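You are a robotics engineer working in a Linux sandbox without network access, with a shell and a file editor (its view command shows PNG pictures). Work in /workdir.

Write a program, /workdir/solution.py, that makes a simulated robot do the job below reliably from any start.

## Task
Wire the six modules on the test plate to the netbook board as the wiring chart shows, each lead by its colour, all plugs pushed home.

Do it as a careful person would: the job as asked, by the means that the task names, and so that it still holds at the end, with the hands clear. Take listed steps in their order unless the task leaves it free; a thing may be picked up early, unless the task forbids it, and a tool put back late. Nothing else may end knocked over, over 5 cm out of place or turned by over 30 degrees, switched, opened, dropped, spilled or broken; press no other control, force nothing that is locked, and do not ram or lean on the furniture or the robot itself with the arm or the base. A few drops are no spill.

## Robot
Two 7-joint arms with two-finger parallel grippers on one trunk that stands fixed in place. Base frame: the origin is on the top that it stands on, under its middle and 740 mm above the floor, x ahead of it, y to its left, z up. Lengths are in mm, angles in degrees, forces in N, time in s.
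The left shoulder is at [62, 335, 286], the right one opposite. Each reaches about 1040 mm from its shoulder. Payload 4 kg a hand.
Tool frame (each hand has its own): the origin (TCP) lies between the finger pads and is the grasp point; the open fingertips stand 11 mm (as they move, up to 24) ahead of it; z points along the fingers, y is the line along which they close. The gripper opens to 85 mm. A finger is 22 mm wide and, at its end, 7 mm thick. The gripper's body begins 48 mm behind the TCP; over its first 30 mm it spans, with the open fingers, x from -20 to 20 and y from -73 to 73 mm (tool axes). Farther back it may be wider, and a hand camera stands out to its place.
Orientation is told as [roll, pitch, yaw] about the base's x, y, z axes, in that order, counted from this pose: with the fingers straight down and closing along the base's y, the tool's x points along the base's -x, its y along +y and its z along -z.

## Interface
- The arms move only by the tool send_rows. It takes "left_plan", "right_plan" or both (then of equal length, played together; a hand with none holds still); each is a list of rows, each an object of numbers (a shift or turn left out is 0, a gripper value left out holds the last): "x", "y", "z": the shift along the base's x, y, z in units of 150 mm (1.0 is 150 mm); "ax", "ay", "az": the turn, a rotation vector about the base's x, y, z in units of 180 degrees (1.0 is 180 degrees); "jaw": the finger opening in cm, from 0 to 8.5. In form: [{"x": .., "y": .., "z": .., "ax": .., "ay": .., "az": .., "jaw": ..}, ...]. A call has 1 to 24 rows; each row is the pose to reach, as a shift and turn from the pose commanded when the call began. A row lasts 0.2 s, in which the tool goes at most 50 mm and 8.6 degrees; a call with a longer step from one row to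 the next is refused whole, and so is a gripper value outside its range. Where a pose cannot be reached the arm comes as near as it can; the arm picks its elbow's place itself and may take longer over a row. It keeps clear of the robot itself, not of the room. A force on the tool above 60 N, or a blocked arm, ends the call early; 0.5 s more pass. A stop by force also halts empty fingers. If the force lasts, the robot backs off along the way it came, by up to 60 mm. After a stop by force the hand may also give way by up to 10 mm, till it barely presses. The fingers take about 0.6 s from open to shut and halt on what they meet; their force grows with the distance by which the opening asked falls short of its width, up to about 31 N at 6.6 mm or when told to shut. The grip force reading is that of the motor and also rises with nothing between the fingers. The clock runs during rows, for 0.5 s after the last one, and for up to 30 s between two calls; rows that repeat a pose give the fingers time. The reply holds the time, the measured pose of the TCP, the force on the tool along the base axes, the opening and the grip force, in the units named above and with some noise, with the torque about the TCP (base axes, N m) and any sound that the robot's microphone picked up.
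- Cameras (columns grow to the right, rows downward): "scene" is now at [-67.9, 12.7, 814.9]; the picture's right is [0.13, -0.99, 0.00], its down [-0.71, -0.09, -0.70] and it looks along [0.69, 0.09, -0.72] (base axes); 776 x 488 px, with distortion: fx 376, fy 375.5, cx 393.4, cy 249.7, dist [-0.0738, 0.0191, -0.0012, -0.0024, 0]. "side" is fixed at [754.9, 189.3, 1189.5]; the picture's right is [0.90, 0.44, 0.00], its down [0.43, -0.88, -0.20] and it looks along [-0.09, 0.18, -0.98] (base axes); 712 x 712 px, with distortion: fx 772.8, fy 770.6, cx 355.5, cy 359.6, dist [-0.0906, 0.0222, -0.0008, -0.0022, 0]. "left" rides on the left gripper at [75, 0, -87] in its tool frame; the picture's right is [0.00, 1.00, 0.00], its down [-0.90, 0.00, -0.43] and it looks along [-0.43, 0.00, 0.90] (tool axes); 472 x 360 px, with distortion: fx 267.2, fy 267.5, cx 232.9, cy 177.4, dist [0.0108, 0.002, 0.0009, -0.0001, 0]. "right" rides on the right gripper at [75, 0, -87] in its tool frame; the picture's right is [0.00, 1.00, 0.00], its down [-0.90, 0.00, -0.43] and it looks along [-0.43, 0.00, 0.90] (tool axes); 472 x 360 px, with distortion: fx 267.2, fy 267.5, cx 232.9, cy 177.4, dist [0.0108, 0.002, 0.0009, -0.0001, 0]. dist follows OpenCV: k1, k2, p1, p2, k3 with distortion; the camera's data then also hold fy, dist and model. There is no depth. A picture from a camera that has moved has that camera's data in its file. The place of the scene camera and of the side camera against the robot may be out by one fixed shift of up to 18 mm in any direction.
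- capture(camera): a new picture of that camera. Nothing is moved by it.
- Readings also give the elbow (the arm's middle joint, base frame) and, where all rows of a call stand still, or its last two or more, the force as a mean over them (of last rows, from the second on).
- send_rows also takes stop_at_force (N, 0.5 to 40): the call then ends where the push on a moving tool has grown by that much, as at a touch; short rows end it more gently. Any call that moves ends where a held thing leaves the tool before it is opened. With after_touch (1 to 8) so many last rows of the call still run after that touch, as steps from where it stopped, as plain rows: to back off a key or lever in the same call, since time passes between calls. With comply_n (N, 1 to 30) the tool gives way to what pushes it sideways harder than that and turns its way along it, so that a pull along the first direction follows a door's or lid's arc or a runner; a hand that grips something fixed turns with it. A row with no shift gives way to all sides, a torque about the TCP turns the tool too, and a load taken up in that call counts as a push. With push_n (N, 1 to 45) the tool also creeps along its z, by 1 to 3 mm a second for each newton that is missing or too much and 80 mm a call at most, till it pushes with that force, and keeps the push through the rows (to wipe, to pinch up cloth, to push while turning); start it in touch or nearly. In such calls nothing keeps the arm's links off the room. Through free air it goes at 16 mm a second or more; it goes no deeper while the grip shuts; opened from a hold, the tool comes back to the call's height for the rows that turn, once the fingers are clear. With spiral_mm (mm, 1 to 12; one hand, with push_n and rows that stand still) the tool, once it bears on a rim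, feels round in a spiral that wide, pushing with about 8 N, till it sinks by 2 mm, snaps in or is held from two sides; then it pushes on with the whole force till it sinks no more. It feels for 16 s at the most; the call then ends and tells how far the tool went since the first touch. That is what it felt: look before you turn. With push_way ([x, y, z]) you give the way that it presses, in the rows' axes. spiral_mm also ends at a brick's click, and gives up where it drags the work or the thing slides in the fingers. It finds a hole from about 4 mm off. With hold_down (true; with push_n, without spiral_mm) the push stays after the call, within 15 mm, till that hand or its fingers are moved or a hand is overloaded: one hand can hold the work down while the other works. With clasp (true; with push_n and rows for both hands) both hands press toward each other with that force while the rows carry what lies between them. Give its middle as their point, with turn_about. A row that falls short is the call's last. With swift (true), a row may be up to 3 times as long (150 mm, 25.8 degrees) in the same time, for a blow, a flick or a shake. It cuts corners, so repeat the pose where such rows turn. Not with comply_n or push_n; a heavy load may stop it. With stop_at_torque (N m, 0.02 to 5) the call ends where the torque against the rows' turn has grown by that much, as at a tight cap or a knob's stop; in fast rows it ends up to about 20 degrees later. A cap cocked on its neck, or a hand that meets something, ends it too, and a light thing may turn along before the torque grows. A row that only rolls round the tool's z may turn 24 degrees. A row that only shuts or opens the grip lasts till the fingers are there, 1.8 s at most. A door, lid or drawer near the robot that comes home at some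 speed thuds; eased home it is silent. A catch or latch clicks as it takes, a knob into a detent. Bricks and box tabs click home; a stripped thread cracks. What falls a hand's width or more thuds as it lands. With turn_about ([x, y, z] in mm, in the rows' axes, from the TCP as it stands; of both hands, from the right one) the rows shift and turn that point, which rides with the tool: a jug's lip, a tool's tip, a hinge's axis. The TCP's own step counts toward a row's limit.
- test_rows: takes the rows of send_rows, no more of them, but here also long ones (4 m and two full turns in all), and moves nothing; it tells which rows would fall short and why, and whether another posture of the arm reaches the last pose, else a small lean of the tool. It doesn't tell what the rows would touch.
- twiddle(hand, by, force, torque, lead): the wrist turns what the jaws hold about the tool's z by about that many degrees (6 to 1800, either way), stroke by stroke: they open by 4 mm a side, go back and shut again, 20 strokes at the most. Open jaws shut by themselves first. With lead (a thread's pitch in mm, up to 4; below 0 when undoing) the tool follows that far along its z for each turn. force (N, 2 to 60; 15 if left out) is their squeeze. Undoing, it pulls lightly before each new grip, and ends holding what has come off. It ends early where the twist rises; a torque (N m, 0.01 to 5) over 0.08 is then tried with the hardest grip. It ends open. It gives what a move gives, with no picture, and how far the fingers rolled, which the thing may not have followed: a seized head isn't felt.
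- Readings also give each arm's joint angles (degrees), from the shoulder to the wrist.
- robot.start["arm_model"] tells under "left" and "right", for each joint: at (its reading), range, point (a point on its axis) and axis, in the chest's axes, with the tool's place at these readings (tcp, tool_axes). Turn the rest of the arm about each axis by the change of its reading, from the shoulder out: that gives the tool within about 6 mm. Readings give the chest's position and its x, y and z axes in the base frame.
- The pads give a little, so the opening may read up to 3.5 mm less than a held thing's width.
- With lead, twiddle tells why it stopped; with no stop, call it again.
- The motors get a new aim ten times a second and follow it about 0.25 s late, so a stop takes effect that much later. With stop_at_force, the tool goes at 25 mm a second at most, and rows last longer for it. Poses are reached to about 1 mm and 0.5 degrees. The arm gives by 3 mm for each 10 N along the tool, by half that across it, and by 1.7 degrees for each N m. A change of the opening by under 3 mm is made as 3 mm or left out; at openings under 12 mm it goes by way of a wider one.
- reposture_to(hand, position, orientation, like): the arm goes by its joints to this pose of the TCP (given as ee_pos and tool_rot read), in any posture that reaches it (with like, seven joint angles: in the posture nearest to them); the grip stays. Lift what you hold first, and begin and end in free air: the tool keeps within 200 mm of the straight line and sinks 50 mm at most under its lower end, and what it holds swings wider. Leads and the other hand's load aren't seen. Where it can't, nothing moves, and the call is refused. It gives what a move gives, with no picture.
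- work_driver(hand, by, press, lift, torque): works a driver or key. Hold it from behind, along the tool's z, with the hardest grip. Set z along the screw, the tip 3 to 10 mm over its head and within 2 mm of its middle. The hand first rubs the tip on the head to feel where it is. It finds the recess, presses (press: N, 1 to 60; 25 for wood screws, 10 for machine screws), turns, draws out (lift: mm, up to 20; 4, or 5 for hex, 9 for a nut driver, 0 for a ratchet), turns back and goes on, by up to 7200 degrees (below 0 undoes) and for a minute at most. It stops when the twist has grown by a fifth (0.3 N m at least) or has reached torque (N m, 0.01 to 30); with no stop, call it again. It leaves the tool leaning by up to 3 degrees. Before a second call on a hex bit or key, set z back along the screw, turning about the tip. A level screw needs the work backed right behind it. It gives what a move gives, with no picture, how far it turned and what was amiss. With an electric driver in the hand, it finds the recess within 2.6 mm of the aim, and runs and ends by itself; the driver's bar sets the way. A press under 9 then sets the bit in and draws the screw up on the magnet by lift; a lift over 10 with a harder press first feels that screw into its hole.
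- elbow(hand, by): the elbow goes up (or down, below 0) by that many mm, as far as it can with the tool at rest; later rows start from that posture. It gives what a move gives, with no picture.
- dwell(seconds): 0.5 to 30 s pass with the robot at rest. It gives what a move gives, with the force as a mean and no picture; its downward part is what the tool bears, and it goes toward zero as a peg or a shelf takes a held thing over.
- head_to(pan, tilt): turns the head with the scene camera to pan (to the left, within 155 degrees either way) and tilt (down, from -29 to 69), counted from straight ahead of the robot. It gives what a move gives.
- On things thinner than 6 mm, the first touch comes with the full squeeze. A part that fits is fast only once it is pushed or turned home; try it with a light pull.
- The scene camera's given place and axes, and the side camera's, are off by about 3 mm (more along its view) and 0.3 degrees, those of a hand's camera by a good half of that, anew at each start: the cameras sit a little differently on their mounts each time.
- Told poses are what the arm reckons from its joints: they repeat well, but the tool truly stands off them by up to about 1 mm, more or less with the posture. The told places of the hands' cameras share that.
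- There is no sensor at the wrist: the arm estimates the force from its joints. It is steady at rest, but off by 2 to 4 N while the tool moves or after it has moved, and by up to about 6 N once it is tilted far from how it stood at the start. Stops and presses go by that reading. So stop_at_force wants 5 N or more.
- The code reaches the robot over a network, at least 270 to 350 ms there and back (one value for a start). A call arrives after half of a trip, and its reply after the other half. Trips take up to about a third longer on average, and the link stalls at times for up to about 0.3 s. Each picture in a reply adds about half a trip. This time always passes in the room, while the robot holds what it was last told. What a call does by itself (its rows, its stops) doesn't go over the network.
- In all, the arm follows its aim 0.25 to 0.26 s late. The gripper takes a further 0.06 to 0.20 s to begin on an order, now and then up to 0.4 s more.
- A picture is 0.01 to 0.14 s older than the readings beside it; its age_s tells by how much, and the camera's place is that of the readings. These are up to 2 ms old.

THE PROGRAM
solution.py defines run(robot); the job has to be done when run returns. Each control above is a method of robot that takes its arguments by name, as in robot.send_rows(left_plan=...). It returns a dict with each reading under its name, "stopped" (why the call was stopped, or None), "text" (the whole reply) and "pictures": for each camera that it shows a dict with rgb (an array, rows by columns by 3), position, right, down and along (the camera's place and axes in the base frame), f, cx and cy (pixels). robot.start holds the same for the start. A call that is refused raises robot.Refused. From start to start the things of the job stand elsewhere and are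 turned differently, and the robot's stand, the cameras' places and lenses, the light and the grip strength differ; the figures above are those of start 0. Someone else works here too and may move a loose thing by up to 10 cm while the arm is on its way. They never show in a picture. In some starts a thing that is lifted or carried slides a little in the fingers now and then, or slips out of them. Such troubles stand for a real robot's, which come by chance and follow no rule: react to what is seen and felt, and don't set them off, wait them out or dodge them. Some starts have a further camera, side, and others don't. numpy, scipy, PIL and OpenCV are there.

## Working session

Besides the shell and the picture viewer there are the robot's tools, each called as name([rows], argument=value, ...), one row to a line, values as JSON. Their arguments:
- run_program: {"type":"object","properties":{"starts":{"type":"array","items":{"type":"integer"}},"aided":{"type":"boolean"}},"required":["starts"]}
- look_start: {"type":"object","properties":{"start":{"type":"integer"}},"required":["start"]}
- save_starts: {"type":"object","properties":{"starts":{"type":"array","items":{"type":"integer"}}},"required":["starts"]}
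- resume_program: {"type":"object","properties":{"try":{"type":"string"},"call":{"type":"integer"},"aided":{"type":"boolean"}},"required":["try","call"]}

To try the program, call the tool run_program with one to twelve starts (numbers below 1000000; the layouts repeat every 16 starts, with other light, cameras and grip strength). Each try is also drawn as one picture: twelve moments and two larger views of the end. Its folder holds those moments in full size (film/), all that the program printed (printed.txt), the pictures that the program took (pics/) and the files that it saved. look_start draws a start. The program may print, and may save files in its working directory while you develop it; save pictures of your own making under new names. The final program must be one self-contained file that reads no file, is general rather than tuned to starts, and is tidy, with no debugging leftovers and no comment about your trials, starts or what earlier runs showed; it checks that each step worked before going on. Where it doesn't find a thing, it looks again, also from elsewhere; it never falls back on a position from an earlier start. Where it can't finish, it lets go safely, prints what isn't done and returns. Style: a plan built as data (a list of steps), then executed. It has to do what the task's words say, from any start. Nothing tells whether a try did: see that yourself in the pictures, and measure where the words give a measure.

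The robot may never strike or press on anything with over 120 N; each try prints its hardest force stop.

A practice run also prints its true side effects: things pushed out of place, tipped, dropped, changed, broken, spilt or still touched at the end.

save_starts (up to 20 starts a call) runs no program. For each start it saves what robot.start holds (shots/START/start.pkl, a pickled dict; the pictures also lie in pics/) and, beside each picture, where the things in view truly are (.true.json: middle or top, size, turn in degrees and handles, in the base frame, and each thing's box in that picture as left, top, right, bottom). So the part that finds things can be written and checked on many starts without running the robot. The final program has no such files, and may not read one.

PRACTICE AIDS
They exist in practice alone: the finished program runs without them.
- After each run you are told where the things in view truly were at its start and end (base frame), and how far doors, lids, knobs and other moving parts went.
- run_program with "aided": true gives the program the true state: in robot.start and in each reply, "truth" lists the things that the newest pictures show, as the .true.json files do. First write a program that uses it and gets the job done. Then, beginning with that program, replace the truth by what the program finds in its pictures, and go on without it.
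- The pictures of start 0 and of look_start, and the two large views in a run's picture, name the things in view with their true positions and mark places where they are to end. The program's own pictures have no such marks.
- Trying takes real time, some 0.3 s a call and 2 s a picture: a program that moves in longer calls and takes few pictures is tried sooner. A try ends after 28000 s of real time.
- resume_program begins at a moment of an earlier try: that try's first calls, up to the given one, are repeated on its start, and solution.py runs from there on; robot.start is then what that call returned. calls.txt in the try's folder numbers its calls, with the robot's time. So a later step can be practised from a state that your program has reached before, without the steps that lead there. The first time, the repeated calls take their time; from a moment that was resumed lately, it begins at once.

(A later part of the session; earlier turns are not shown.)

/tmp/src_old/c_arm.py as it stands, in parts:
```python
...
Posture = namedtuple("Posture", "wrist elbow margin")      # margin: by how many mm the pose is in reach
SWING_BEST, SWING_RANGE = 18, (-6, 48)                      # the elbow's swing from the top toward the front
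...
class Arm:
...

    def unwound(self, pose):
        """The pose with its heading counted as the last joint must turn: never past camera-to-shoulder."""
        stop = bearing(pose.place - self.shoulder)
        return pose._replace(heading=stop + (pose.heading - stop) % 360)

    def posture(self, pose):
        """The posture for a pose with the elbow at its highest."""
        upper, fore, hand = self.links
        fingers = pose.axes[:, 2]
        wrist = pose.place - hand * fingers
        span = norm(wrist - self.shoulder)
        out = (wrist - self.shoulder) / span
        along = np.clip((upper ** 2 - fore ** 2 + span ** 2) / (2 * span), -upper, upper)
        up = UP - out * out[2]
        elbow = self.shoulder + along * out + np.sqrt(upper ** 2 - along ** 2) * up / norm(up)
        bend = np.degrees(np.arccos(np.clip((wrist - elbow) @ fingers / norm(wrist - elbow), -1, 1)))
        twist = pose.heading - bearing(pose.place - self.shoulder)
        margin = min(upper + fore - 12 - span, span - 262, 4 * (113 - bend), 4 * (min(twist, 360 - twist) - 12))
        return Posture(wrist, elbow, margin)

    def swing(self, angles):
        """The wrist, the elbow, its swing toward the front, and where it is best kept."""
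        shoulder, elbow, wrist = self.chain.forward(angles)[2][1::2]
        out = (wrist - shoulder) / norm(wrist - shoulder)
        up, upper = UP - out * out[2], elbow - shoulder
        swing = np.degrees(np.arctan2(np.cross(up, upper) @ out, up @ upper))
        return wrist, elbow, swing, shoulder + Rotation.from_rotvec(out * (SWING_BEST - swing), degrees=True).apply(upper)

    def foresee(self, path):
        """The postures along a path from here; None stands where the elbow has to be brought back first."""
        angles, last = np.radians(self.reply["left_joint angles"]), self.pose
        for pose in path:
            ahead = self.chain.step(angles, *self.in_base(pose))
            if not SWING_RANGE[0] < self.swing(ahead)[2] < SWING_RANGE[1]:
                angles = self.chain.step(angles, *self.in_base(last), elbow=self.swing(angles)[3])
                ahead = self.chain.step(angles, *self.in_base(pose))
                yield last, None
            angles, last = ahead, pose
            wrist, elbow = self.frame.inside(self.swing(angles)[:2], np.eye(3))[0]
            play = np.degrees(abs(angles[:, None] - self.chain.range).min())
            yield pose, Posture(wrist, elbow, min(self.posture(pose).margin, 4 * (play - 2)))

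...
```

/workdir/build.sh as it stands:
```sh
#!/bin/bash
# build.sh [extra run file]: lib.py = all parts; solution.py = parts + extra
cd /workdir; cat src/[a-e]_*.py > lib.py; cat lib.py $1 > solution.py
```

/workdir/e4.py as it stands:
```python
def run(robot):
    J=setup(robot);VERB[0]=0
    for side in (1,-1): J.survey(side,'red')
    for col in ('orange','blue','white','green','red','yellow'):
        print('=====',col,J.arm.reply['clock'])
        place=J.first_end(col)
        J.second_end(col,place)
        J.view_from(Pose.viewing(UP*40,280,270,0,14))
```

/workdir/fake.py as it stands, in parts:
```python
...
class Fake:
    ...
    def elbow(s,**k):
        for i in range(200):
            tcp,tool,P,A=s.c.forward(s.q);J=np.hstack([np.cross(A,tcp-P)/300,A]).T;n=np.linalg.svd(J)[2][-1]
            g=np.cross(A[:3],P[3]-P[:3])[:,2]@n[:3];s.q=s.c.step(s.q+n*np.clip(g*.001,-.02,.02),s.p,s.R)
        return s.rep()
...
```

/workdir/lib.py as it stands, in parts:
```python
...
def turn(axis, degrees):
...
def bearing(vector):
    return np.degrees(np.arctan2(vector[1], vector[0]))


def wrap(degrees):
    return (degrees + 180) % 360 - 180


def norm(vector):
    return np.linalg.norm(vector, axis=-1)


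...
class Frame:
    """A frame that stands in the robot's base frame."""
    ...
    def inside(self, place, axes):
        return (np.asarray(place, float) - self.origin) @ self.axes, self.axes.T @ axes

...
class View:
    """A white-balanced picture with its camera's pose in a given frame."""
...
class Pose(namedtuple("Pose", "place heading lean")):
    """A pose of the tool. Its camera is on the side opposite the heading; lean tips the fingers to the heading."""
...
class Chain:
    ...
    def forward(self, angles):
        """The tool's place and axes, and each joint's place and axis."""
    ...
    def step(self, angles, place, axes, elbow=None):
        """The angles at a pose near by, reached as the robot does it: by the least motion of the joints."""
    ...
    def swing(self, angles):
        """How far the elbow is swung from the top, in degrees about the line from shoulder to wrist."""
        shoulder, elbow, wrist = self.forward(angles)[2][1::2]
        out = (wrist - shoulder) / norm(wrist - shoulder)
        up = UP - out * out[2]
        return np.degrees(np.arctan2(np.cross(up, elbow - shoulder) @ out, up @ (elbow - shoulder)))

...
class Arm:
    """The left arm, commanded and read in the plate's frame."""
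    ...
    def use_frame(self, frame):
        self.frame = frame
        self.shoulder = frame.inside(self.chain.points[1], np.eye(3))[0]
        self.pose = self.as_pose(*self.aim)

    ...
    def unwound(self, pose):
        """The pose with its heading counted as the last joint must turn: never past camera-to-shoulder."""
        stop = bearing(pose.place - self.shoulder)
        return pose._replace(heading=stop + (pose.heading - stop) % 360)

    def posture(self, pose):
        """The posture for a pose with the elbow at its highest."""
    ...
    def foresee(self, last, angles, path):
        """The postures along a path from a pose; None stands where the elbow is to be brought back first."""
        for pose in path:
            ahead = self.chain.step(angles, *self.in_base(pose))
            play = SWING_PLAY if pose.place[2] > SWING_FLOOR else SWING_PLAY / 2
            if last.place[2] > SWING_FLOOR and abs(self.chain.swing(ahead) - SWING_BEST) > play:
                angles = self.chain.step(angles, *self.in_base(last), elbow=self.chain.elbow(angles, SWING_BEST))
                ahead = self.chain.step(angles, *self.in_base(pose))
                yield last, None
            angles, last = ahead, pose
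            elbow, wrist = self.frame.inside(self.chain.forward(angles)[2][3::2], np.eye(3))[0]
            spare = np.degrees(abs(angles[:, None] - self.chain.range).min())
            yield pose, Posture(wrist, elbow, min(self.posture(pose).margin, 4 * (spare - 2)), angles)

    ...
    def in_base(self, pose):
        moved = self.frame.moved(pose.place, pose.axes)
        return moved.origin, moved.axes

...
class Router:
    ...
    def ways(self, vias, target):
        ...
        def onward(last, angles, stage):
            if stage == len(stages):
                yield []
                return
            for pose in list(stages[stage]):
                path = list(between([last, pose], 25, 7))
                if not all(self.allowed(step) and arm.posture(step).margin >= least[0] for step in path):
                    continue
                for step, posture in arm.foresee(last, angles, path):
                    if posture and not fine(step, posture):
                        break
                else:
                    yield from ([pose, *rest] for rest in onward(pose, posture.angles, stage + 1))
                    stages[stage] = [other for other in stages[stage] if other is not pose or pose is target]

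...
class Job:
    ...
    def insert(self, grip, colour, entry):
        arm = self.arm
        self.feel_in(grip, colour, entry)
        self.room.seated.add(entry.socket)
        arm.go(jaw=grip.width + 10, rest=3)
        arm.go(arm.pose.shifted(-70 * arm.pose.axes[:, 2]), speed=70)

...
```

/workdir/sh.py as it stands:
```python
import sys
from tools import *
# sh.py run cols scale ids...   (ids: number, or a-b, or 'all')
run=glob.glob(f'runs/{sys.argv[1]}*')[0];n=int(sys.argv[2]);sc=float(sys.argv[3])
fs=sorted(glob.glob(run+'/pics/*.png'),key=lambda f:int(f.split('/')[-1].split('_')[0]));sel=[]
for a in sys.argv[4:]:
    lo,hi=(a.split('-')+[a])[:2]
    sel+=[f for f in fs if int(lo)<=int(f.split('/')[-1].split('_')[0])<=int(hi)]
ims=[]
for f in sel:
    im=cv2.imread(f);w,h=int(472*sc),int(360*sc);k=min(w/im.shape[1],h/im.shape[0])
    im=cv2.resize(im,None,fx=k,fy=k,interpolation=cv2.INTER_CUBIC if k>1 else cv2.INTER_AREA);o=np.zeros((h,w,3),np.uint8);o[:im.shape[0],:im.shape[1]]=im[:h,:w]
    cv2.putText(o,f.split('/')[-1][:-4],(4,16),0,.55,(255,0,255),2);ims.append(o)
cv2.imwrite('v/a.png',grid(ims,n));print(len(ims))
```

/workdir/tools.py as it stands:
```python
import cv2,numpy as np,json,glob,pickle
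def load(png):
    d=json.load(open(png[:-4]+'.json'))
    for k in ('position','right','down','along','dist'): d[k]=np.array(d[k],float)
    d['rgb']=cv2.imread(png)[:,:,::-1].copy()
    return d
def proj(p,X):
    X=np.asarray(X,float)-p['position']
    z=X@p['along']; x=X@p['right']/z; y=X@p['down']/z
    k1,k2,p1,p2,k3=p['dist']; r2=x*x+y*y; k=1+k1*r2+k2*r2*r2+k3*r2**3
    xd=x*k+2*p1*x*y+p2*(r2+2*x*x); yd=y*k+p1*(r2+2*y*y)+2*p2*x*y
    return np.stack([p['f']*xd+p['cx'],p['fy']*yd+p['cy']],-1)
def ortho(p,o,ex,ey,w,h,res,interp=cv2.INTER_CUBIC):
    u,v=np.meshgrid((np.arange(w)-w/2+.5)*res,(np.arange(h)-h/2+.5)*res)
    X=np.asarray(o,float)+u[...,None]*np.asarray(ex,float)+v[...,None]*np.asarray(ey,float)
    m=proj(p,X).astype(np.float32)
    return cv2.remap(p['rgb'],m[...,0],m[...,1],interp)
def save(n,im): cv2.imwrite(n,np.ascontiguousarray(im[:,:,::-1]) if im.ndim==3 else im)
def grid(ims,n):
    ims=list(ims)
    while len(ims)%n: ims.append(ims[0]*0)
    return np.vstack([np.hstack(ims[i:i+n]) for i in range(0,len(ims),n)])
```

```bash
cd /workdir && cat > /tmp/k7.py <<'EOF'
import sys;sys.path.insert(0,'/workdir')
from fake import *
r=Fake(1);arm=Arm(r);arm.use_frame(Frame((624.49,394.13,-.2),turn('z',45.06)))
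rng=np.random.default_rng(0)
for i in range(25):
    p=arm.unwound(Pose(np.array([rng.uniform(-300,300),rng.uniform(-150,150),rng.uniform(20,200)]),rng.uniform(0,360),rng.uniform(-58,45)))
    if arm.posture(p).margin<0: continue
    q=np.radians([0,35,20,70,-10,80,150-p.heading])
    for k in range(3): q=arm.chain.step(q,*arm.in_base(p),elbow=arm.chain.elbow(q,21))
    P=arm.frame.inside(arm.chain.forward(q)[2],np.eye(3))[0];fore=P[5]-P[3];fore/=norm(fore)
    loc=fore@p.axes
    twist=p.heading-bearing(p.place-arm.shoulder)
    print(p.place.round(),round(p.heading),round(p.lean),np.degrees(q).round(),round(arm.chain.swing(q)),'| an',round(bearing(loc)),'180-tw',round(180-twist))
EOF
python3 /tmp/k7.py
```

```text
[ 82. -69.  27.] 6 26 [ 16.  59.  26.  75.  -2.  33. 125.] 21 | an -123 180-tw 135
[-195.  109.  117.] 108 -14 [ 35.  23.  55. 134. -57.  35.  92.] 21 | an -91 180-tw 27
[-283. -113.  141.] 233 5 [ 46.  36.  36.  95. -31.  56. -96.] 21 | an 97 180-tw -124
[-70. 149. 197.] 247 9 [  9.  27.  45. 102. -31.  64. -63.] 21 | an 64 180-tw -96
[113. -33.  44.] 260 -4 [  -1.   68.   24.   41.  -20.   75. -108.] 21 | an 109 180-tw -115
[-114.   -4.  180.] -24 -21 [ 12.  47.  29.  67. -24.  93. 175.] 21 | an -174 180-tw 156
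[ 43. -53. 127.] 122 -18 [  9.  45.  31.  82. -40.  47.  49.] 21 | an -48 180-tw 18
[-210.  -15.  163.] 83 -53 [ 10.  34.  40. 136. -95.  71. 157.] 21 | an -157 180-tw 39
[-57. -90.  36.] 209 -27 [ 32.  57.  26.  78.   7.  48. -95.] 21 | an 97 180-tw -78
[103. -90. 190.] 131 -47 [ 11.  41.  33.  97. -99.  29.  97.] 21 | an -97 180-tw 9
[-45.  36. 199.] -18 -11 [  7.  42.  31.  71. -22.  83. 175.] 21 | an -176 180-tw 159
[141.  63. 188.] 41 17 [  0.  51.  27.  55.  -5.  71. 112.] 21 | an -111 180-tw 112
[256. 140.  23.] 311 43 [-26.  62.  25.  81. -96.  45. -65.] 21 | an 65 180-tw -148
[ 23. -17. 188.] 15 17 [ 19.  41.  32.  77.  -7.  56. 129.] 21 | an -127 180-tw 126
[  69. -141.  149.] 6 20 [ 16.  57.  26.  51.  -6.  63. 128.] 21 | an -127 180-tw 130
[-93. -21. 194.] 202 -31 [ 43.  36.  36.  94.  14.  51. -89.] 21 | an 90 180-tw -70
```

```bash
cd /workdir && python3 - <<'EOF'
s=open('src/c_arm.py').read()
i=s.index('    def unwound(self');j=s.index('    def foresee(self')
s=s[:i]+'''    def unwound(self, pose):
        """The pose with its heading counted as the last joint has to turn."""
        return pose._replace(heading=pose.heading + 360 * round(self.usual(pose)[-1] / 360))

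    def usual(self, pose):
        """The wrist and the elbow in the usual posture, with the wrist's bend and the last joint's angle."""
        upper, fore, hand = self.links
        axes = pose.axes
        wrist = pose.place - hand * axes[:, 2]
        span = norm(wrist - self.shoulder)
        out = (wrist - self.shoulder) / span
        along = min((upper ** 2 - fore ** 2 + span ** 2) / (2 * span), upper)
        front = np.array([out[1], -out[0], 0]) / norm(out[:2])
        aside = np.sin(np.radians(SWING_BEST)) * front + np.cos(np.radians(SWING_BEST)) * np.cross(front, out)
        elbow = self.shoulder + along * out + np.sqrt(upper ** 2 - along ** 2) * aside
        forearm = (wrist - elbow) @ axes
        bend = np.degrees(np.arctan2(norm(forearm[:2]), forearm[2]))
        roll = 180 - pose.heading + bearing(pose.place - self.shoulder)
        return wrist, elbow, bend, roll + wrap(-bearing(forearm) - roll) * min(bend / 30, 1)

    def posture(self, pose):
        wrist, elbow, bend, roll = self.usual(pose)
        span = norm(wrist - self.shoulder)
        margin = min(sum(self.links[:2]) - 12 - span, span - 262, 4 * (113 - bend), 4 * (163 - abs(roll)))
        return Posture(wrist, elbow, margin, None)

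'''+s[j:]
s=s.replace("yield pose, Posture(wrist, elbow, min(self.posture(pose).margin, 4 * (spare - 2)), angles)","yield pose, Posture(wrist, elbow, min(self.posture(pose).margin + 20, 4 * (spare - 2)), angles)")
s=s.replace("arm.posture(step).margin >= least[0] for step","arm.posture(step).margin >= least[0] - 20 for step")
open('src/c_arm.py','w').write(s)
EOF
./build.sh /dev/null; python3 /tmp/k7.py | head -3; export OMP_NUM_THREADS=1; (timeout 550 python3 sim.py 1 0 1 2 3 4 5 6 7 & timeout 550 python3 sim.py 1 8 9 10 11 12 13 14 15; wait) 2>&1 | cut -c1-330;  cat dev.py e4.py > /tmp/run.py; ./build.sh /tmp/run.py
```

```text
[ 82. -69.  27.] 6 26 [ 16.  59.  26.  75.  -2.  33. 125.] 21 | an -123 180-tw 135
[-195.  109.  117.] 108 -14 [ 35.  23.  55. 134. -57.  35.  92.] 21 | an -91 180-tw 27
[-283. -113.  141.] 233 5 [ 46.  36.  36.  95. -31.  56. -96.] 21 | an 97 180-tw -124
8 ok 428s cpu 28 
0 ok 424s cpu 35 
1 ok 437s cpu 27 
9 ok 421s cpu 34 
10 ok 421s cpu 31 
2 ok 433s cpu 33 
3 ok 441s cpu 28 
11 ok 421s cpu 33 
4 ok 423s cpu 34 
12 ok 433s cpu 30 
13 ok 439s cpu 31 
5 ok 422s cpu 37 
14 ok 420s cpu 29 
6 ok 422s cpu 33 
15 ok 427s cpu 32 
7 ok 434s cpu 33 
```

run_program(starts=[1,2], aided=true)

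```text
start 1: the program crashed; ended at 140 s after 90 calls; force stops 0; side effects: orange test lead is still touched; picture: runs/020_start1/film.png
truly, at the start (base frame, mm): white lead middle [830.0, 602.0, 2.0]; white plug middle [899.0, 490.0, 5.0], turned 32.0 degrees; white plug middle [760.0, 714.0, 5.0], turned 32.0 degrees; green lead middle [368.0, 246.0, 2.0]; green plug middle [470.0, 159.0, 6.0], turned 50.0 degrees; green plug middle [265.0, 332.0, 6.0], turned 50.0 degrees; blue lead middle [774.0, 559.0, 2.0]; blue plug middle [868.0, 467.0, 5.0], turned 46.0 degrees; blue plug middle [680.0, 650.0, 5.0], turned 46.0 degrees; yellow lead middle [489.0, 249.0, 2.0]; yellow plug middle [578.0, 152.0, 6.0], turned 43.0 degrees; yellow plug middle [399.0, 346.0, 6.0], turned 43.0 degrees; orange lead middle [406.0, 256.0, 2.0]; orange plug middle [505.0, 169.0, 5.0], turned 49.0 degrees; orange plug middle [306.0, 342.0, 5.0], turned 49.0 degrees; red lead middle [730.0, 660.0, 2.0]
truly, at the end (base frame, mm): white lead middle [830.0, 602.0, 2.0]; white plug middle [899.0, 490.0, 5.0], turned 32.0 degrees; white plug middle [760.0, 714.0, 5.0], turned 32.0 degrees; green lead middle [367.0, 246.0, 2.0]; green plug middle [470.0, 159.0, 6.0], turned 51.0 degrees; green plug middle [265.0, 332.0, 6.0], turned 50.0 degrees; blue lead middle [774.0, 559.0, 2.0]; blue plug middle [868.0, 467.0, 5.0], turned 46.0 degrees; blue plug middle [680.0, 650.0, 5.0], turned 46.0 degrees; yellow lead middle [489.0, 249.0, 2.0]; yellow plug middle [578.0, 152.0, 6.0], turned 43.0 degrees; yellow plug middle [399.0, 346.0, 6.0], turned 43.0 degrees; orange lead middle [713.0, 391.0, 37.0]; orange plug middle [783.0, 289.0, 9.0], turned -106.0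 degrees; orange plug middle [695.0, 465.0, 38.0], turned 45.0 degrees; red lead middle [730.0, 660.0, 2.0]
9 259.8] h225 l-0 e[ 0.  -0.9 -0.2] f[ 0. -0.  0.] g85.2 q567[  1  78 -86] sw-2 
[-13.5 206.5   1. ] {'red': ('CHARGER', 'B'), 'orange': ('DRIVE', 'F'), 'yellow': ('FAN', 'A'), 'green': ('SPEAKER', 'E'), 'blue': ('TOUCHPAD', 'C'), 'white': ('CAMERA', 'D')}
t=22.8 [-50.  -56.4 161.2] h270 l-15 e[ 0.  -0.5 -0.6] f[-0.  1. -0.] g85.2 q567[   1   84 -138] sw9 
t=25.2 [ 50.7  -7.  173.1] h270 l5 e[0.7 0.6 0.1] f[ 2.  0. -1.] g85.2 q567[  -9   69 -119] sw4 
t=27.6 [ 12.6  38.5 165.2] h270 l24 e[ 0.1  0.3 -0.2] f[ 0.  0. -0.] g85.2 q567[-25  47 -97] sw-5 
TIDY 27.6 31.4 [-27.  35.  -7.  91. -25.  47. -97.] [ -2.  37.  34.  92. -51.  60. -78.] [-0.5 -0.  -0.5]
t=32.6 [  0.2  53.4 163. ] h270 l30 e[0.2 0.1 0.1] f[ 1.  0. -0.] g85.2 q567[-58  58 -67] sw17 
t=37.0 [-56.3  -0.4 161.3] h180 l-15 e[-0.4 -0.4 -0.5] f[ 1.  0. -0.] g85.2 q567[ -6  44 -40] sw15 
t=41.2 [-29.6  20.  171.2] h90 l-0 e[ 0.4  0.  -0.6] f[ 0.  1. -1.] g85.2 q567[ 1 63 51] sw-2 
t=45.3 [ 17.9   0.2 172.1] h180 l15 e[ 0.6  0.2 -0.1] f[1. 0. 1.] g85.2 q567[-20  92 -26] sw12 
FRAME [624.41 394.11  -0.29] [-0.   -0.01 45.14] [-0.57 -0.19  1.03 -0.31  0.03 -0.09]
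===== orange 55.0
   fit orange [-261.   184.9    5. ] [93.4  4.9 -2. ] 0.04
   grip 2.0 skew -20 lay 3.4 Lay(entry=Entry(socket='DRIVE', heading=270), trail=250, overshoot=35)
   NOTE picked [ 0.8 -0.1  2.8] tilt 90 yaw -15
   NOTE hover [ 0.6 -0.4  2.6] tilt 2 yaw 0
   push [0] -6.8/-0 -4.2/0 -2.2/-0 -0.5/2 0.6/4 1.0/8 2.2/10 3.0/12 4.5/13 [-5.  3. 13.] [100.3  -0.6] True
Traceback (most recent call last):
  File "solution.py", line 1313, in run
    J.second_end(col,place)
    ~~~~~~~~~~~~^^^^^^^^^^^
  File "solution.py", line 1227, in second_end
    cost, (grip, entry) = plan.second(plug, socket, plan.hard)
                          ~~~~~~~~~~~^^^^^^^^^^^^^^^^^^^^^^^^^
  File "solution.py", line 949, in second
    grip_cost, grip = self.grip(plug, slant, hard)
                      ~~~~~~~~~^^^^^^^^^^^^^^^^^^^
  File "solution.py", line 926, in grip
    grip = grip_for(plug, self.kind, slant, skew, play)
  File "solution.py", line 872, in grip_for
    width = SHAPES[kind].thick if abs(plug.roll) > 45 else SHAPES[kind].wide
                                      ^^^^^^^^^
AttributeError: 'NoneType' object has no attribute 'roll'

start 2: the program crashed; ended at 73 s after 47 calls; force stops 0; side effects: none; picture: runs/020_start2/film.png
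truly, at the start (base frame, mm): white lead middle [817.0, 571.0, 2.0]; white plug middle [917.0, 486.0, 5.0], turned 50.0 degrees; white plug middle [716.0, 656.0, 5.0], turned 50.0 degrees; green lead middle [330.0, 245.0, 2.0]; green plug middle [423.0, 148.0, 6.0], turned 44.0 degrees; green plug middle [237.0, 341.0, 6.0], turned 43.0 degrees; blue lead middle [732.0, 568.0, 2.0]; blue plug middle [843.0, 497.0, 5.0], turned 58.0 degrees; blue plug middle [621.0, 638.0, 5.0], turned 58.0 degrees; yellow lead middle [395.0, 295.0, 2.0]; yellow plug middle [505.0, 222.0, 6.0], turned 57.0 degrees; yellow plug middle [284.0, 367.0, 6.0], turned 57.0 degrees; orange lead middle [406.0, 225.0, 2.0]; orange plug middle [514.0, 151.0, 5.0], turned 57.0 degrees; orange plug middle [303.0, 307.0, 5.0], turned 48.0 degrees; red lead middle [840.0, 633.0, 2.0]
truly, at the end (base frame, mm): white lead middle [817.0, 571.0, 2.0]; white plug middle [917.0, 486.0, 5.0], turned 50.0 degrees; white plug middle [716.0, 656.0, 5.0], turned 50.0 degrees; green lead middle [330.0, 245.0, 2.0]; green plug middle [423.0, 148.0, 6.0], turned 44.0 degrees; green plug middle [237.0, 341.0, 6.0], turned 43.0 degrees; blue lead middle [732.0, 568.0, 2.0]; blue plug middle [843.0, 497.0, 5.0], turned 58.0 degrees; blue plug middle [621.0, 638.0, 5.0], turned 58.0 degrees; yellow lead middle [395.0, 295.0, 2.0]; yellow plug middle [505.0, 222.0, 6.0], turned 57.0 degrees; yellow plug middle [284.0, 367.0, 6.0], turned 57.0 degrees; orange lead middle [406.0, 225.0, 2.0]; orange plug middle [514.0, 151.0, 5.0], turned 57.0 degrees; orange plug middle [303.0, 307.0, 5.0], turned 48.0 degrees; red lead middle [840.0, 633.0, 2.0]
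t=2.9 [-111.5  232.3  332.6] h315 l0 e[-0.4 -1.   0. ] f[1. 0. 1.] g85.1 q567[  -3   79 -150] sw4 
t=5.0 [-30.3  19.2 319.7] h270 l-10 e[-0.3 -0.8 -0.3] f[ 2.  2. -1.] g85.1 q567[  -1   99 -127] sw9 
t=9.1 [-59.9  84.8 274.6] h270 l-58 e[ 0.1 -0.2 -0.4] f[ 2.  1. -2.] g85.1 q567[  19  117 -126] sw24 
t=18.7 [-30.    0.7 260.2] h225 l-0 e[0.  0.7 0.2] f[ 3.  1. -1.] g85.1 q567[ -4  78 -83] sw4 
[ 11.5  264.    -7.25] {'red': ('CHARGER', 'B'), 'orange': ('DRIVE', 'F'), 'yellow': ('FAN', 'A'), 'green': ('SPEAKER', 'E'), 'blue': ('TOUCHPAD', 'C'), 'white': ('CAMERA', 'D')}
t=21.5 [-50.2 -55.1 161.5] h270 l-15 e[-0.2  0.8 -0.3] f[ 2.  1. -1.] g85.1 q567[  -4   85 -135] sw14 
t=23.9 [ 50.2  -7.  173.4] h270 l5 e[0.2 0.6 0.4] f[ 2. -0. -2.] g85.1 q567[ -15   70 -117] sw9 
t=26.5 [  0.2  53.4 163.3] h270 l30 e[ 0.2 -0.   0.4] f[-1.  1.  4.] g85.1 q567[-36  44 -84] sw-4 
t=30.9 [-56.1  -0.2 162.1] h180 l-15 e[-0.2 -0.2  0.3] f[0. 3. 0.] g85.1 q567[ 18  45 -62] sw-2 
t=33.1 [-54.1   1.8 162.7] h173 l-14 e[-0.3  0.1  0.1] f[ 1. -0. -0.] g85.1 q567[ 18  44 -53] sw-4 
TIDY 33.1 37.2 [ -2.  31.  -6.  96.  18.  44. -53.] [ 27.  34.  38.  96. -17.  45. -23.] [-0.2 -0.3 -0.3]
t=40.4 [-30.   19.6 171.8] h90 l-0 e[-0.  -0.4  0. ] f[2. 0. 0.] g85.1 q567[-8 64 57] sw6 
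t=44.6 [ 17.7   0.2 172.5] h180 l15 e[0.4 0.2 0.3] f[1. 1. 1.] g85.1 q567[-28  94 -23] sw21 
FRAME [625.27 392.79  -0.6 ] [-0.02  0.04 45.04] [-0.59  0.15 -0.9  -0.02  0.16  0.08]
===== orange 54.6
Traceback (most recent call last):
  File "solution.py", line 1312, in run
    place=J.first_end(col)
  File "solution.py", line 1206, in first_end
    cost, grip = plan.grip(plug, FIRST_SLANT, plan.hard)
                 ~~~~~~~~~^^^^^^^^^^^^^^^^^^^^^^^^^^^^^^
  File "solution.py", line 926, in grip
    grip = grip_for(plug, self.kind, slant, skew, play)
  File "solution.py", line 872, in grip_for
    width = SHAPES[kind].thick if abs(plug.roll) > 45 else SHAPES[kind].wide
                                      ^^^^^^^^^
AttributeError: 'NoneType' object has no attribute 'roll'
```

```bash
cd /workdir && python3 sh.py 020_start1 3 1.2 90-200; cp v/a.png v/c.png; python3 sh.py 020_start2 3 1.2 36-200; python3 -c "
import cv2,numpy as np
cv2.imwrite('v/a.png',np.vstack([cv2.imread('v/c.png'),cv2.imread('v/a.png')]))"
```

```text
3
5
```

View /workdir/v/a.png

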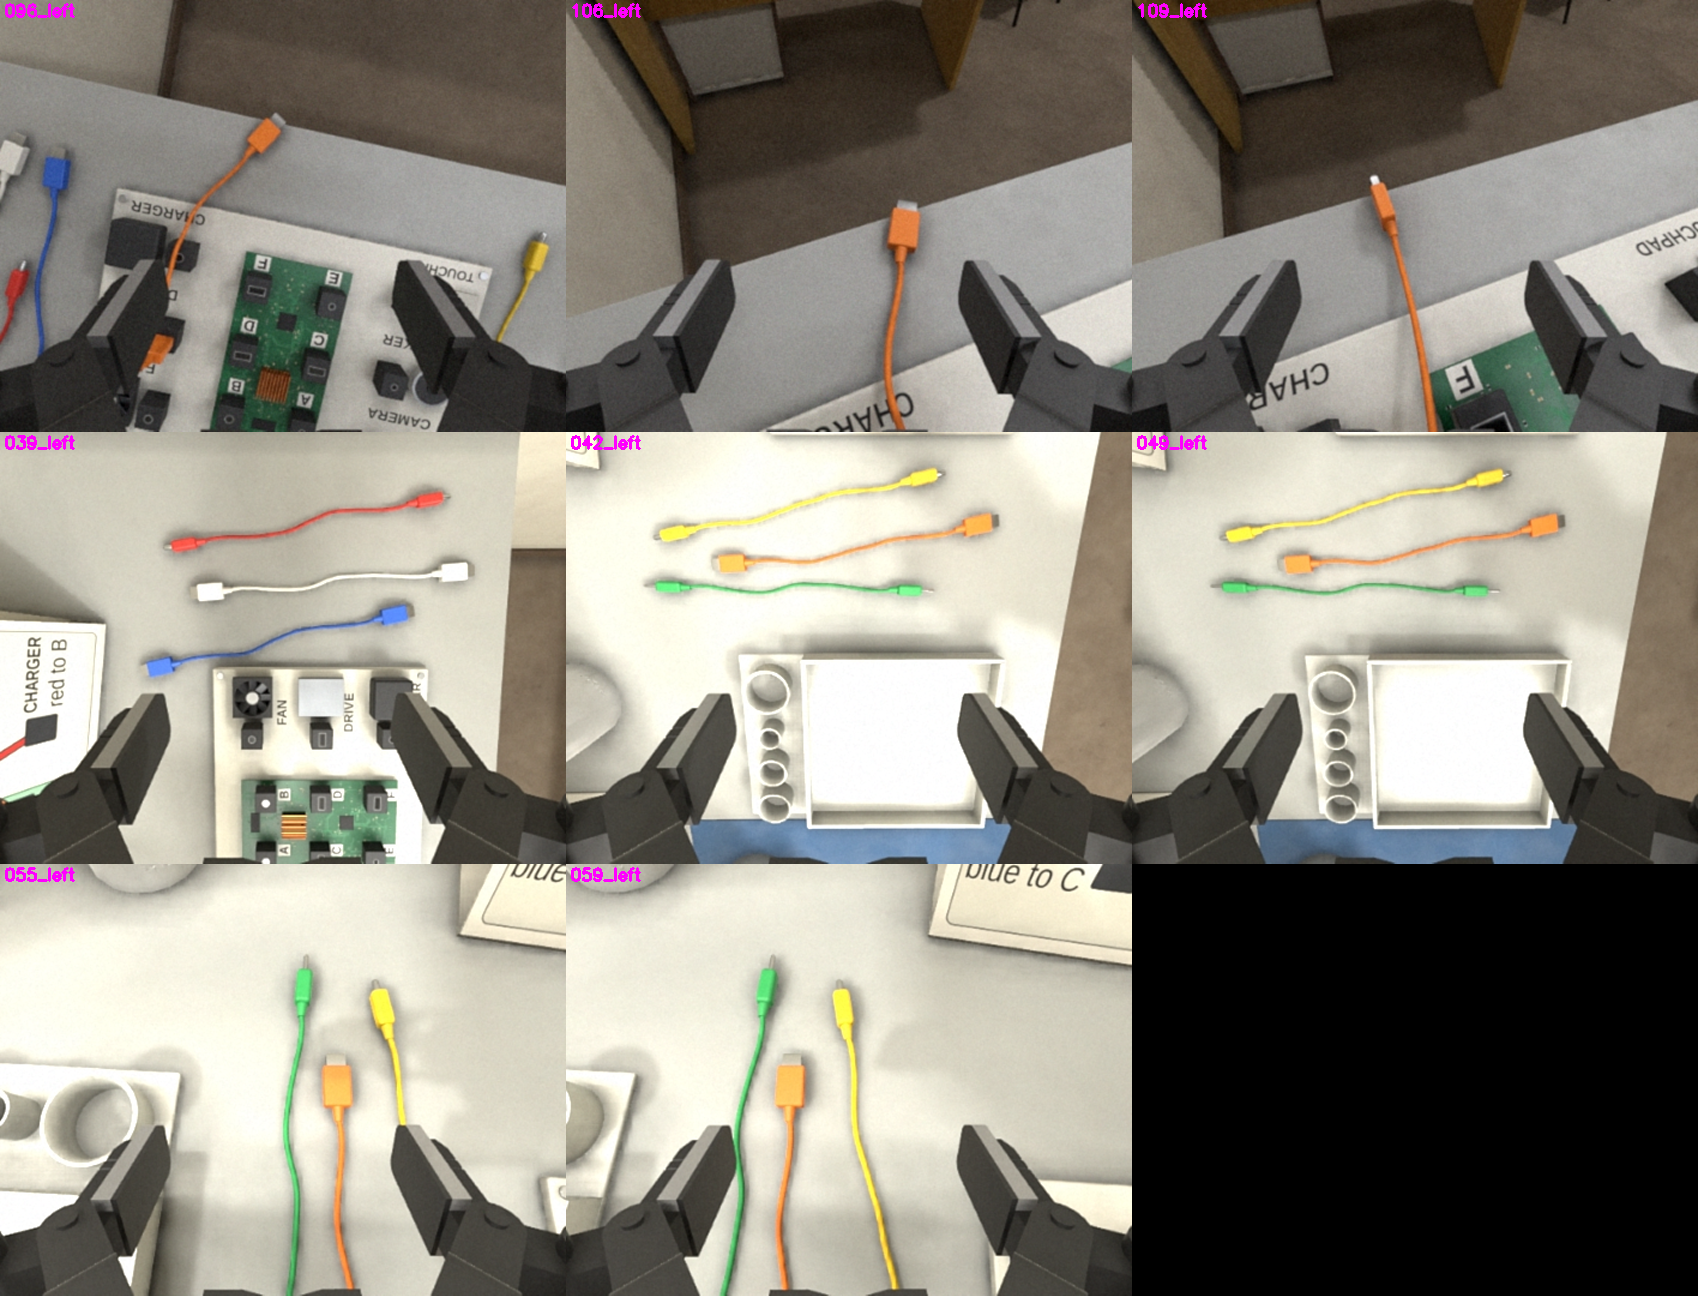

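```bash
cd /workdir && ls shots | tr '\n' ' '; cat > /tmp/h.py <<'EOF'
import sys;sys.path.insert(0,'/workdir')
from lib import *
import tools,glob,json
np.set_printoptions(suppress=True)
F=Frame((624.49,394.13,-.2),turn('z',45.06))
for f in ['runs/020_start2/pics/055_left.png','runs/020_start2/pics/039_left.png']:
    p=tools.load(f);v=View(p,F)
    pts={'055':{'o':(281,183),'y':(317,117),'g':(253,105),'bench':(350,100)},'039':{'r':(153,93),'w':(174,133),'b':(133,195),'bench':(250,60)}}[f[-12:-9]]
    for k,(x,y) in pts.items():
        c=v.rgb[y-1:y+2,x-1:x+2].mean((0,1));print(k,p['rgb'][y-1:y+2,x-1:x+2].mean((0,1)).round(),c.round(),cv2.cvtColor(c[None,None].astype(np.float32),cv2.COLOR_RGB2HSV).round(2))
ims=[]
for d in sorted(glob.glob('shots/*'),key=lambda s:int(s.split('/')[1])):
    im=cv2.imread(glob.glob(d+'/pics/*left.png')[0]);g=im.mean(-1)
    ims.append((np.percentile(g,80),d,im))
print([(int(a),b[6:]) for a,b,_ in sorted(ims,key=lambda t:t[0])])
EOF
python3 /tmp/h.py
```

```text
0 1 10 11 12 13 14 15 2 3 4 5 6 7 8 9 o [254. 199.  94.] [248. 197. 102.] [[[ 39.     0.59 248.16]]]
y [254. 255.  75.] [248. 252.  81.] [[[ 61.12   0.68 251.67]]]
g [100. 242. 130.] [ 99. 239. 139.] [[[137.17   0.59 239.25]]]
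bench [238. 236. 218.] [233. 233. 232.] [[[ 82.86   0.01 233.37]]]
r [252.  87.  73.] [244.  87.  80.] [[[  2.71   0.67 243.99]]]
w [255. 254. 255.] [247. 251. 273.] [[[230.3    0.1  273.24]]]
b [101. 148. 254.] [100. 147. 273.] [[[223.45   0.64 272.76]]]
bench [187. 181. 164.] [182. 179. 177.] [[[ 27.77   0.03 182.3 ]]]
[(131, '4'), (133, '0'), (146, '10'), (147, '9'), (148, '3'), (149, '15'), (155, '5'), (163, '1'), (164, '8'), (175, '13'), (178, '6'), (179, '11'), (181, '14'), (185, '7'), (198, '12'), (254, '2')]
```

save_starts(starts=[1000,1001,1002,1003,1004,1005,1006,1007,1008,1009,1010,1011,1012,1013,1014,1015,1016,1017,1018,1019])

```text
shots/1000: start.pkl, pics/000_scene.true.json, pics/000_right.true.json, pics/000_left.true.json, pics/000_side.true.json
shots/1001: start.pkl, pics/000_scene.true.json, pics/000_right.true.json, pics/000_left.true.json, pics/000_side.true.json
shots/1002: start.pkl, pics/000_scene.true.json, pics/000_right.true.json, pics/000_left.true.json, pics/000_side.true.json
shots/1003: start.pkl, pics/000_scene.true.json, pics/000_right.true.json, pics/000_left.true.json, pics/000_side.true.json
shots/1004: start.pkl, pics/000_scene.true.json, pics/000_right.true.json, pics/000_left.true.json, pics/000_side.true.json
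shots/1005: start.pkl, pics/000_scene.true.json, pics/000_right.true.json, pics/000_left.true.json, pics/000_side.true.json
shots/1006: start.pkl, pics/000_scene.true.json, pics/000_right.true.json, pics/000_left.true.json, pics/000_side.true.json
shots/1007: start.pkl, pics/000_scene.true.json, pics/000_right.true.json, pics/000_left.true.json, pics/000_side.true.json
shots/1008: start.pkl, pics/000_scene.true.json, pics/000_right.true.json, pics/000_left.true.json, pics/000_side.true.json
shots/1009: start.pkl, pics/000_scene.true.json, pics/000_right.true.json, pics/000_left.true.json, pics/000_side.true.json
shots/1010: start.pkl, pics/000_scene.true.json, pics/000_right.true.json, pics/000_left.true.json, pics/000_side.true.json
shots/1011: start.pkl, pics/000_scene.true.json, pics/000_right.true.json, pics/000_left.true.json, pics/000_side.true.json
shots/1012: start.pkl, pics/000_scene.true.json, pics/000_right.true.json, pics/000_left.true.json, pics/000_side.true.json
shots/1013: start.pkl, pics/000_scene.true.json, pics/000_right.true.json, pics/000_left.true.json, pics/000_side.true.json
shots/1014: start.pkl, pics/000_scene.true.json, pics/000_right.true.json, pics/000_left.true.json, pics/000_side.true.json
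shots/1015: start.pkl, pics/000_scene.true.json, pics/000_right.true.json, pics/000_left.true.json, pics/000_side.true.json
shots/1016: start.pkl, pics/000_scene.true.json, pics/000_right.true.json, pics/000_left.true.json, pics/000_side.true.json
shots/1017: start.pkl, pics/000_scene.true.json, pics/000_right.true.json, pics/000_left.true.json, pics/000_side.true.json
shots/1018: start.pkl, pics/000_scene.true.json, pics/000_right.true.json, pics/000_left.true.json, pics/000_side.true.json
shots/1019: start.pkl, pics/000_scene.true.json, pics/000_right.true.json, pics/000_left.true.json, pics/000_side.true.json
```

save_starts(starts=[1020,1021,1022,1023,1024,1025,1026,1027,1028,1029,1030,1031,1032,1033,1034,1035,1036,1037,1038,1039])

```text
shots/1020: start.pkl, pics/000_scene.true.json, pics/000_right.true.json, pics/000_left.true.json, pics/000_side.true.json
shots/1021: start.pkl, pics/000_scene.true.json, pics/000_right.true.json, pics/000_left.true.json, pics/000_side.true.json
shots/1022: start.pkl, pics/000_scene.true.json, pics/000_right.true.json, pics/000_left.true.json, pics/000_side.true.json
shots/1023: start.pkl, pics/000_scene.true.json, pics/000_right.true.json, pics/000_left.true.json, pics/000_side.true.json
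shots/1024: start.pkl, pics/000_scene.true.json, pics/000_right.true.json, pics/000_left.true.json, pics/000_side.true.json
shots/1025: start.pkl, pics/000_scene.true.json, pics/000_right.true.json, pics/000_left.true.json, pics/000_side.true.json
shots/1026: start.pkl, pics/000_scene.true.json, pics/000_right.true.json, pics/000_left.true.json, pics/000_side.true.json
shots/1027: start.pkl, pics/000_scene.true.json, pics/000_right.true.json, pics/000_left.true.json, pics/000_side.true.json
shots/1028: start.pkl, pics/000_scene.true.json, pics/000_right.true.json, pics/000_left.true.json, pics/000_side.true.json
shots/1029: start.pkl, pics/000_scene.true.json, pics/000_right.true.json, pics/000_left.true.json, pics/000_side.true.json
shots/1030: start.pkl, pics/000_scene.true.json, pics/000_right.true.json, pics/000_left.true.json, pics/000_side.true.json
shots/1031: start.pkl, pics/000_scene.true.json, pics/000_right.true.json, pics/000_left.true.json, pics/000_side.true.json
shots/1032: start.pkl, pics/000_scene.true.json, pics/000_right.true.json, pics/000_left.true.json, pics/000_side.true.json
shots/1033: start.pkl, pics/000_scene.true.json, pics/000_right.true.json, pics/000_left.true.json, pics/000_side.true.json
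shots/1034: start.pkl, pics/000_scene.true.json, pics/000_right.true.json, pics/000_left.true.json, pics/000_side.true.json
shots/1035: start.pkl, pics/000_scene.true.json, pics/000_right.true.json, pics/000_left.true.json, pics/000_side.true.json
shots/1036: start.pkl, pics/000_scene.true.json, pics/000_right.true.json, pics/000_left.true.json, pics/000_side.true.json
shots/1037: start.pkl, pics/000_scene.true.json, pics/000_right.true.json, pics/000_left.true.json, pics/000_side.true.json
shots/1038: start.pkl, pics/000_scene.true.json, pics/000_right.true.json, pics/000_left.true.json, pics/000_side.true.json
shots/1039: start.pkl, pics/000_scene.true.json, pics/000_right.true.json, pics/000_left.true.json, pics/000_side.true.json
```

```bash
cd /workdir && python3 - <<'EOF'
import glob,cv2,numpy as np
from tools import grid
ims=[]
for d in glob.glob('shots/*'):
    im=cv2.imread(glob.glob(d+'/pics/*left.png')[0]);g=im.mean(-1)
    o=cv2.resize(im,(236,180),interpolation=cv2.INTER_AREA);cv2.putText(o,d[6:],(4,16),0,.5,(255,0,255),2)
    ims.append((np.percentile(g,70),d,o))
ims.sort(key=lambda t:t[0]);cv2.imwrite('v/a.png',grid([i[2] for i in ims],8));print([int(i[0]) for i in ims])
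EOF
```

```text
[117, 120, 125, 125, 125, 125, 127, 131, 134, 135, 136, 137, 138, 139, 141, 141, 142, 142, 142, 145, 145, 145, 146, 146, 146, 147, 148, 148, 148, 148, 150, 152, 152, 152, 155, 155, 156, 160, 163, 164, 165, 167, 167, 167, 169, 169, 171, 171, 174, 177, 178, 178, 182, 190, 191, 253]
```

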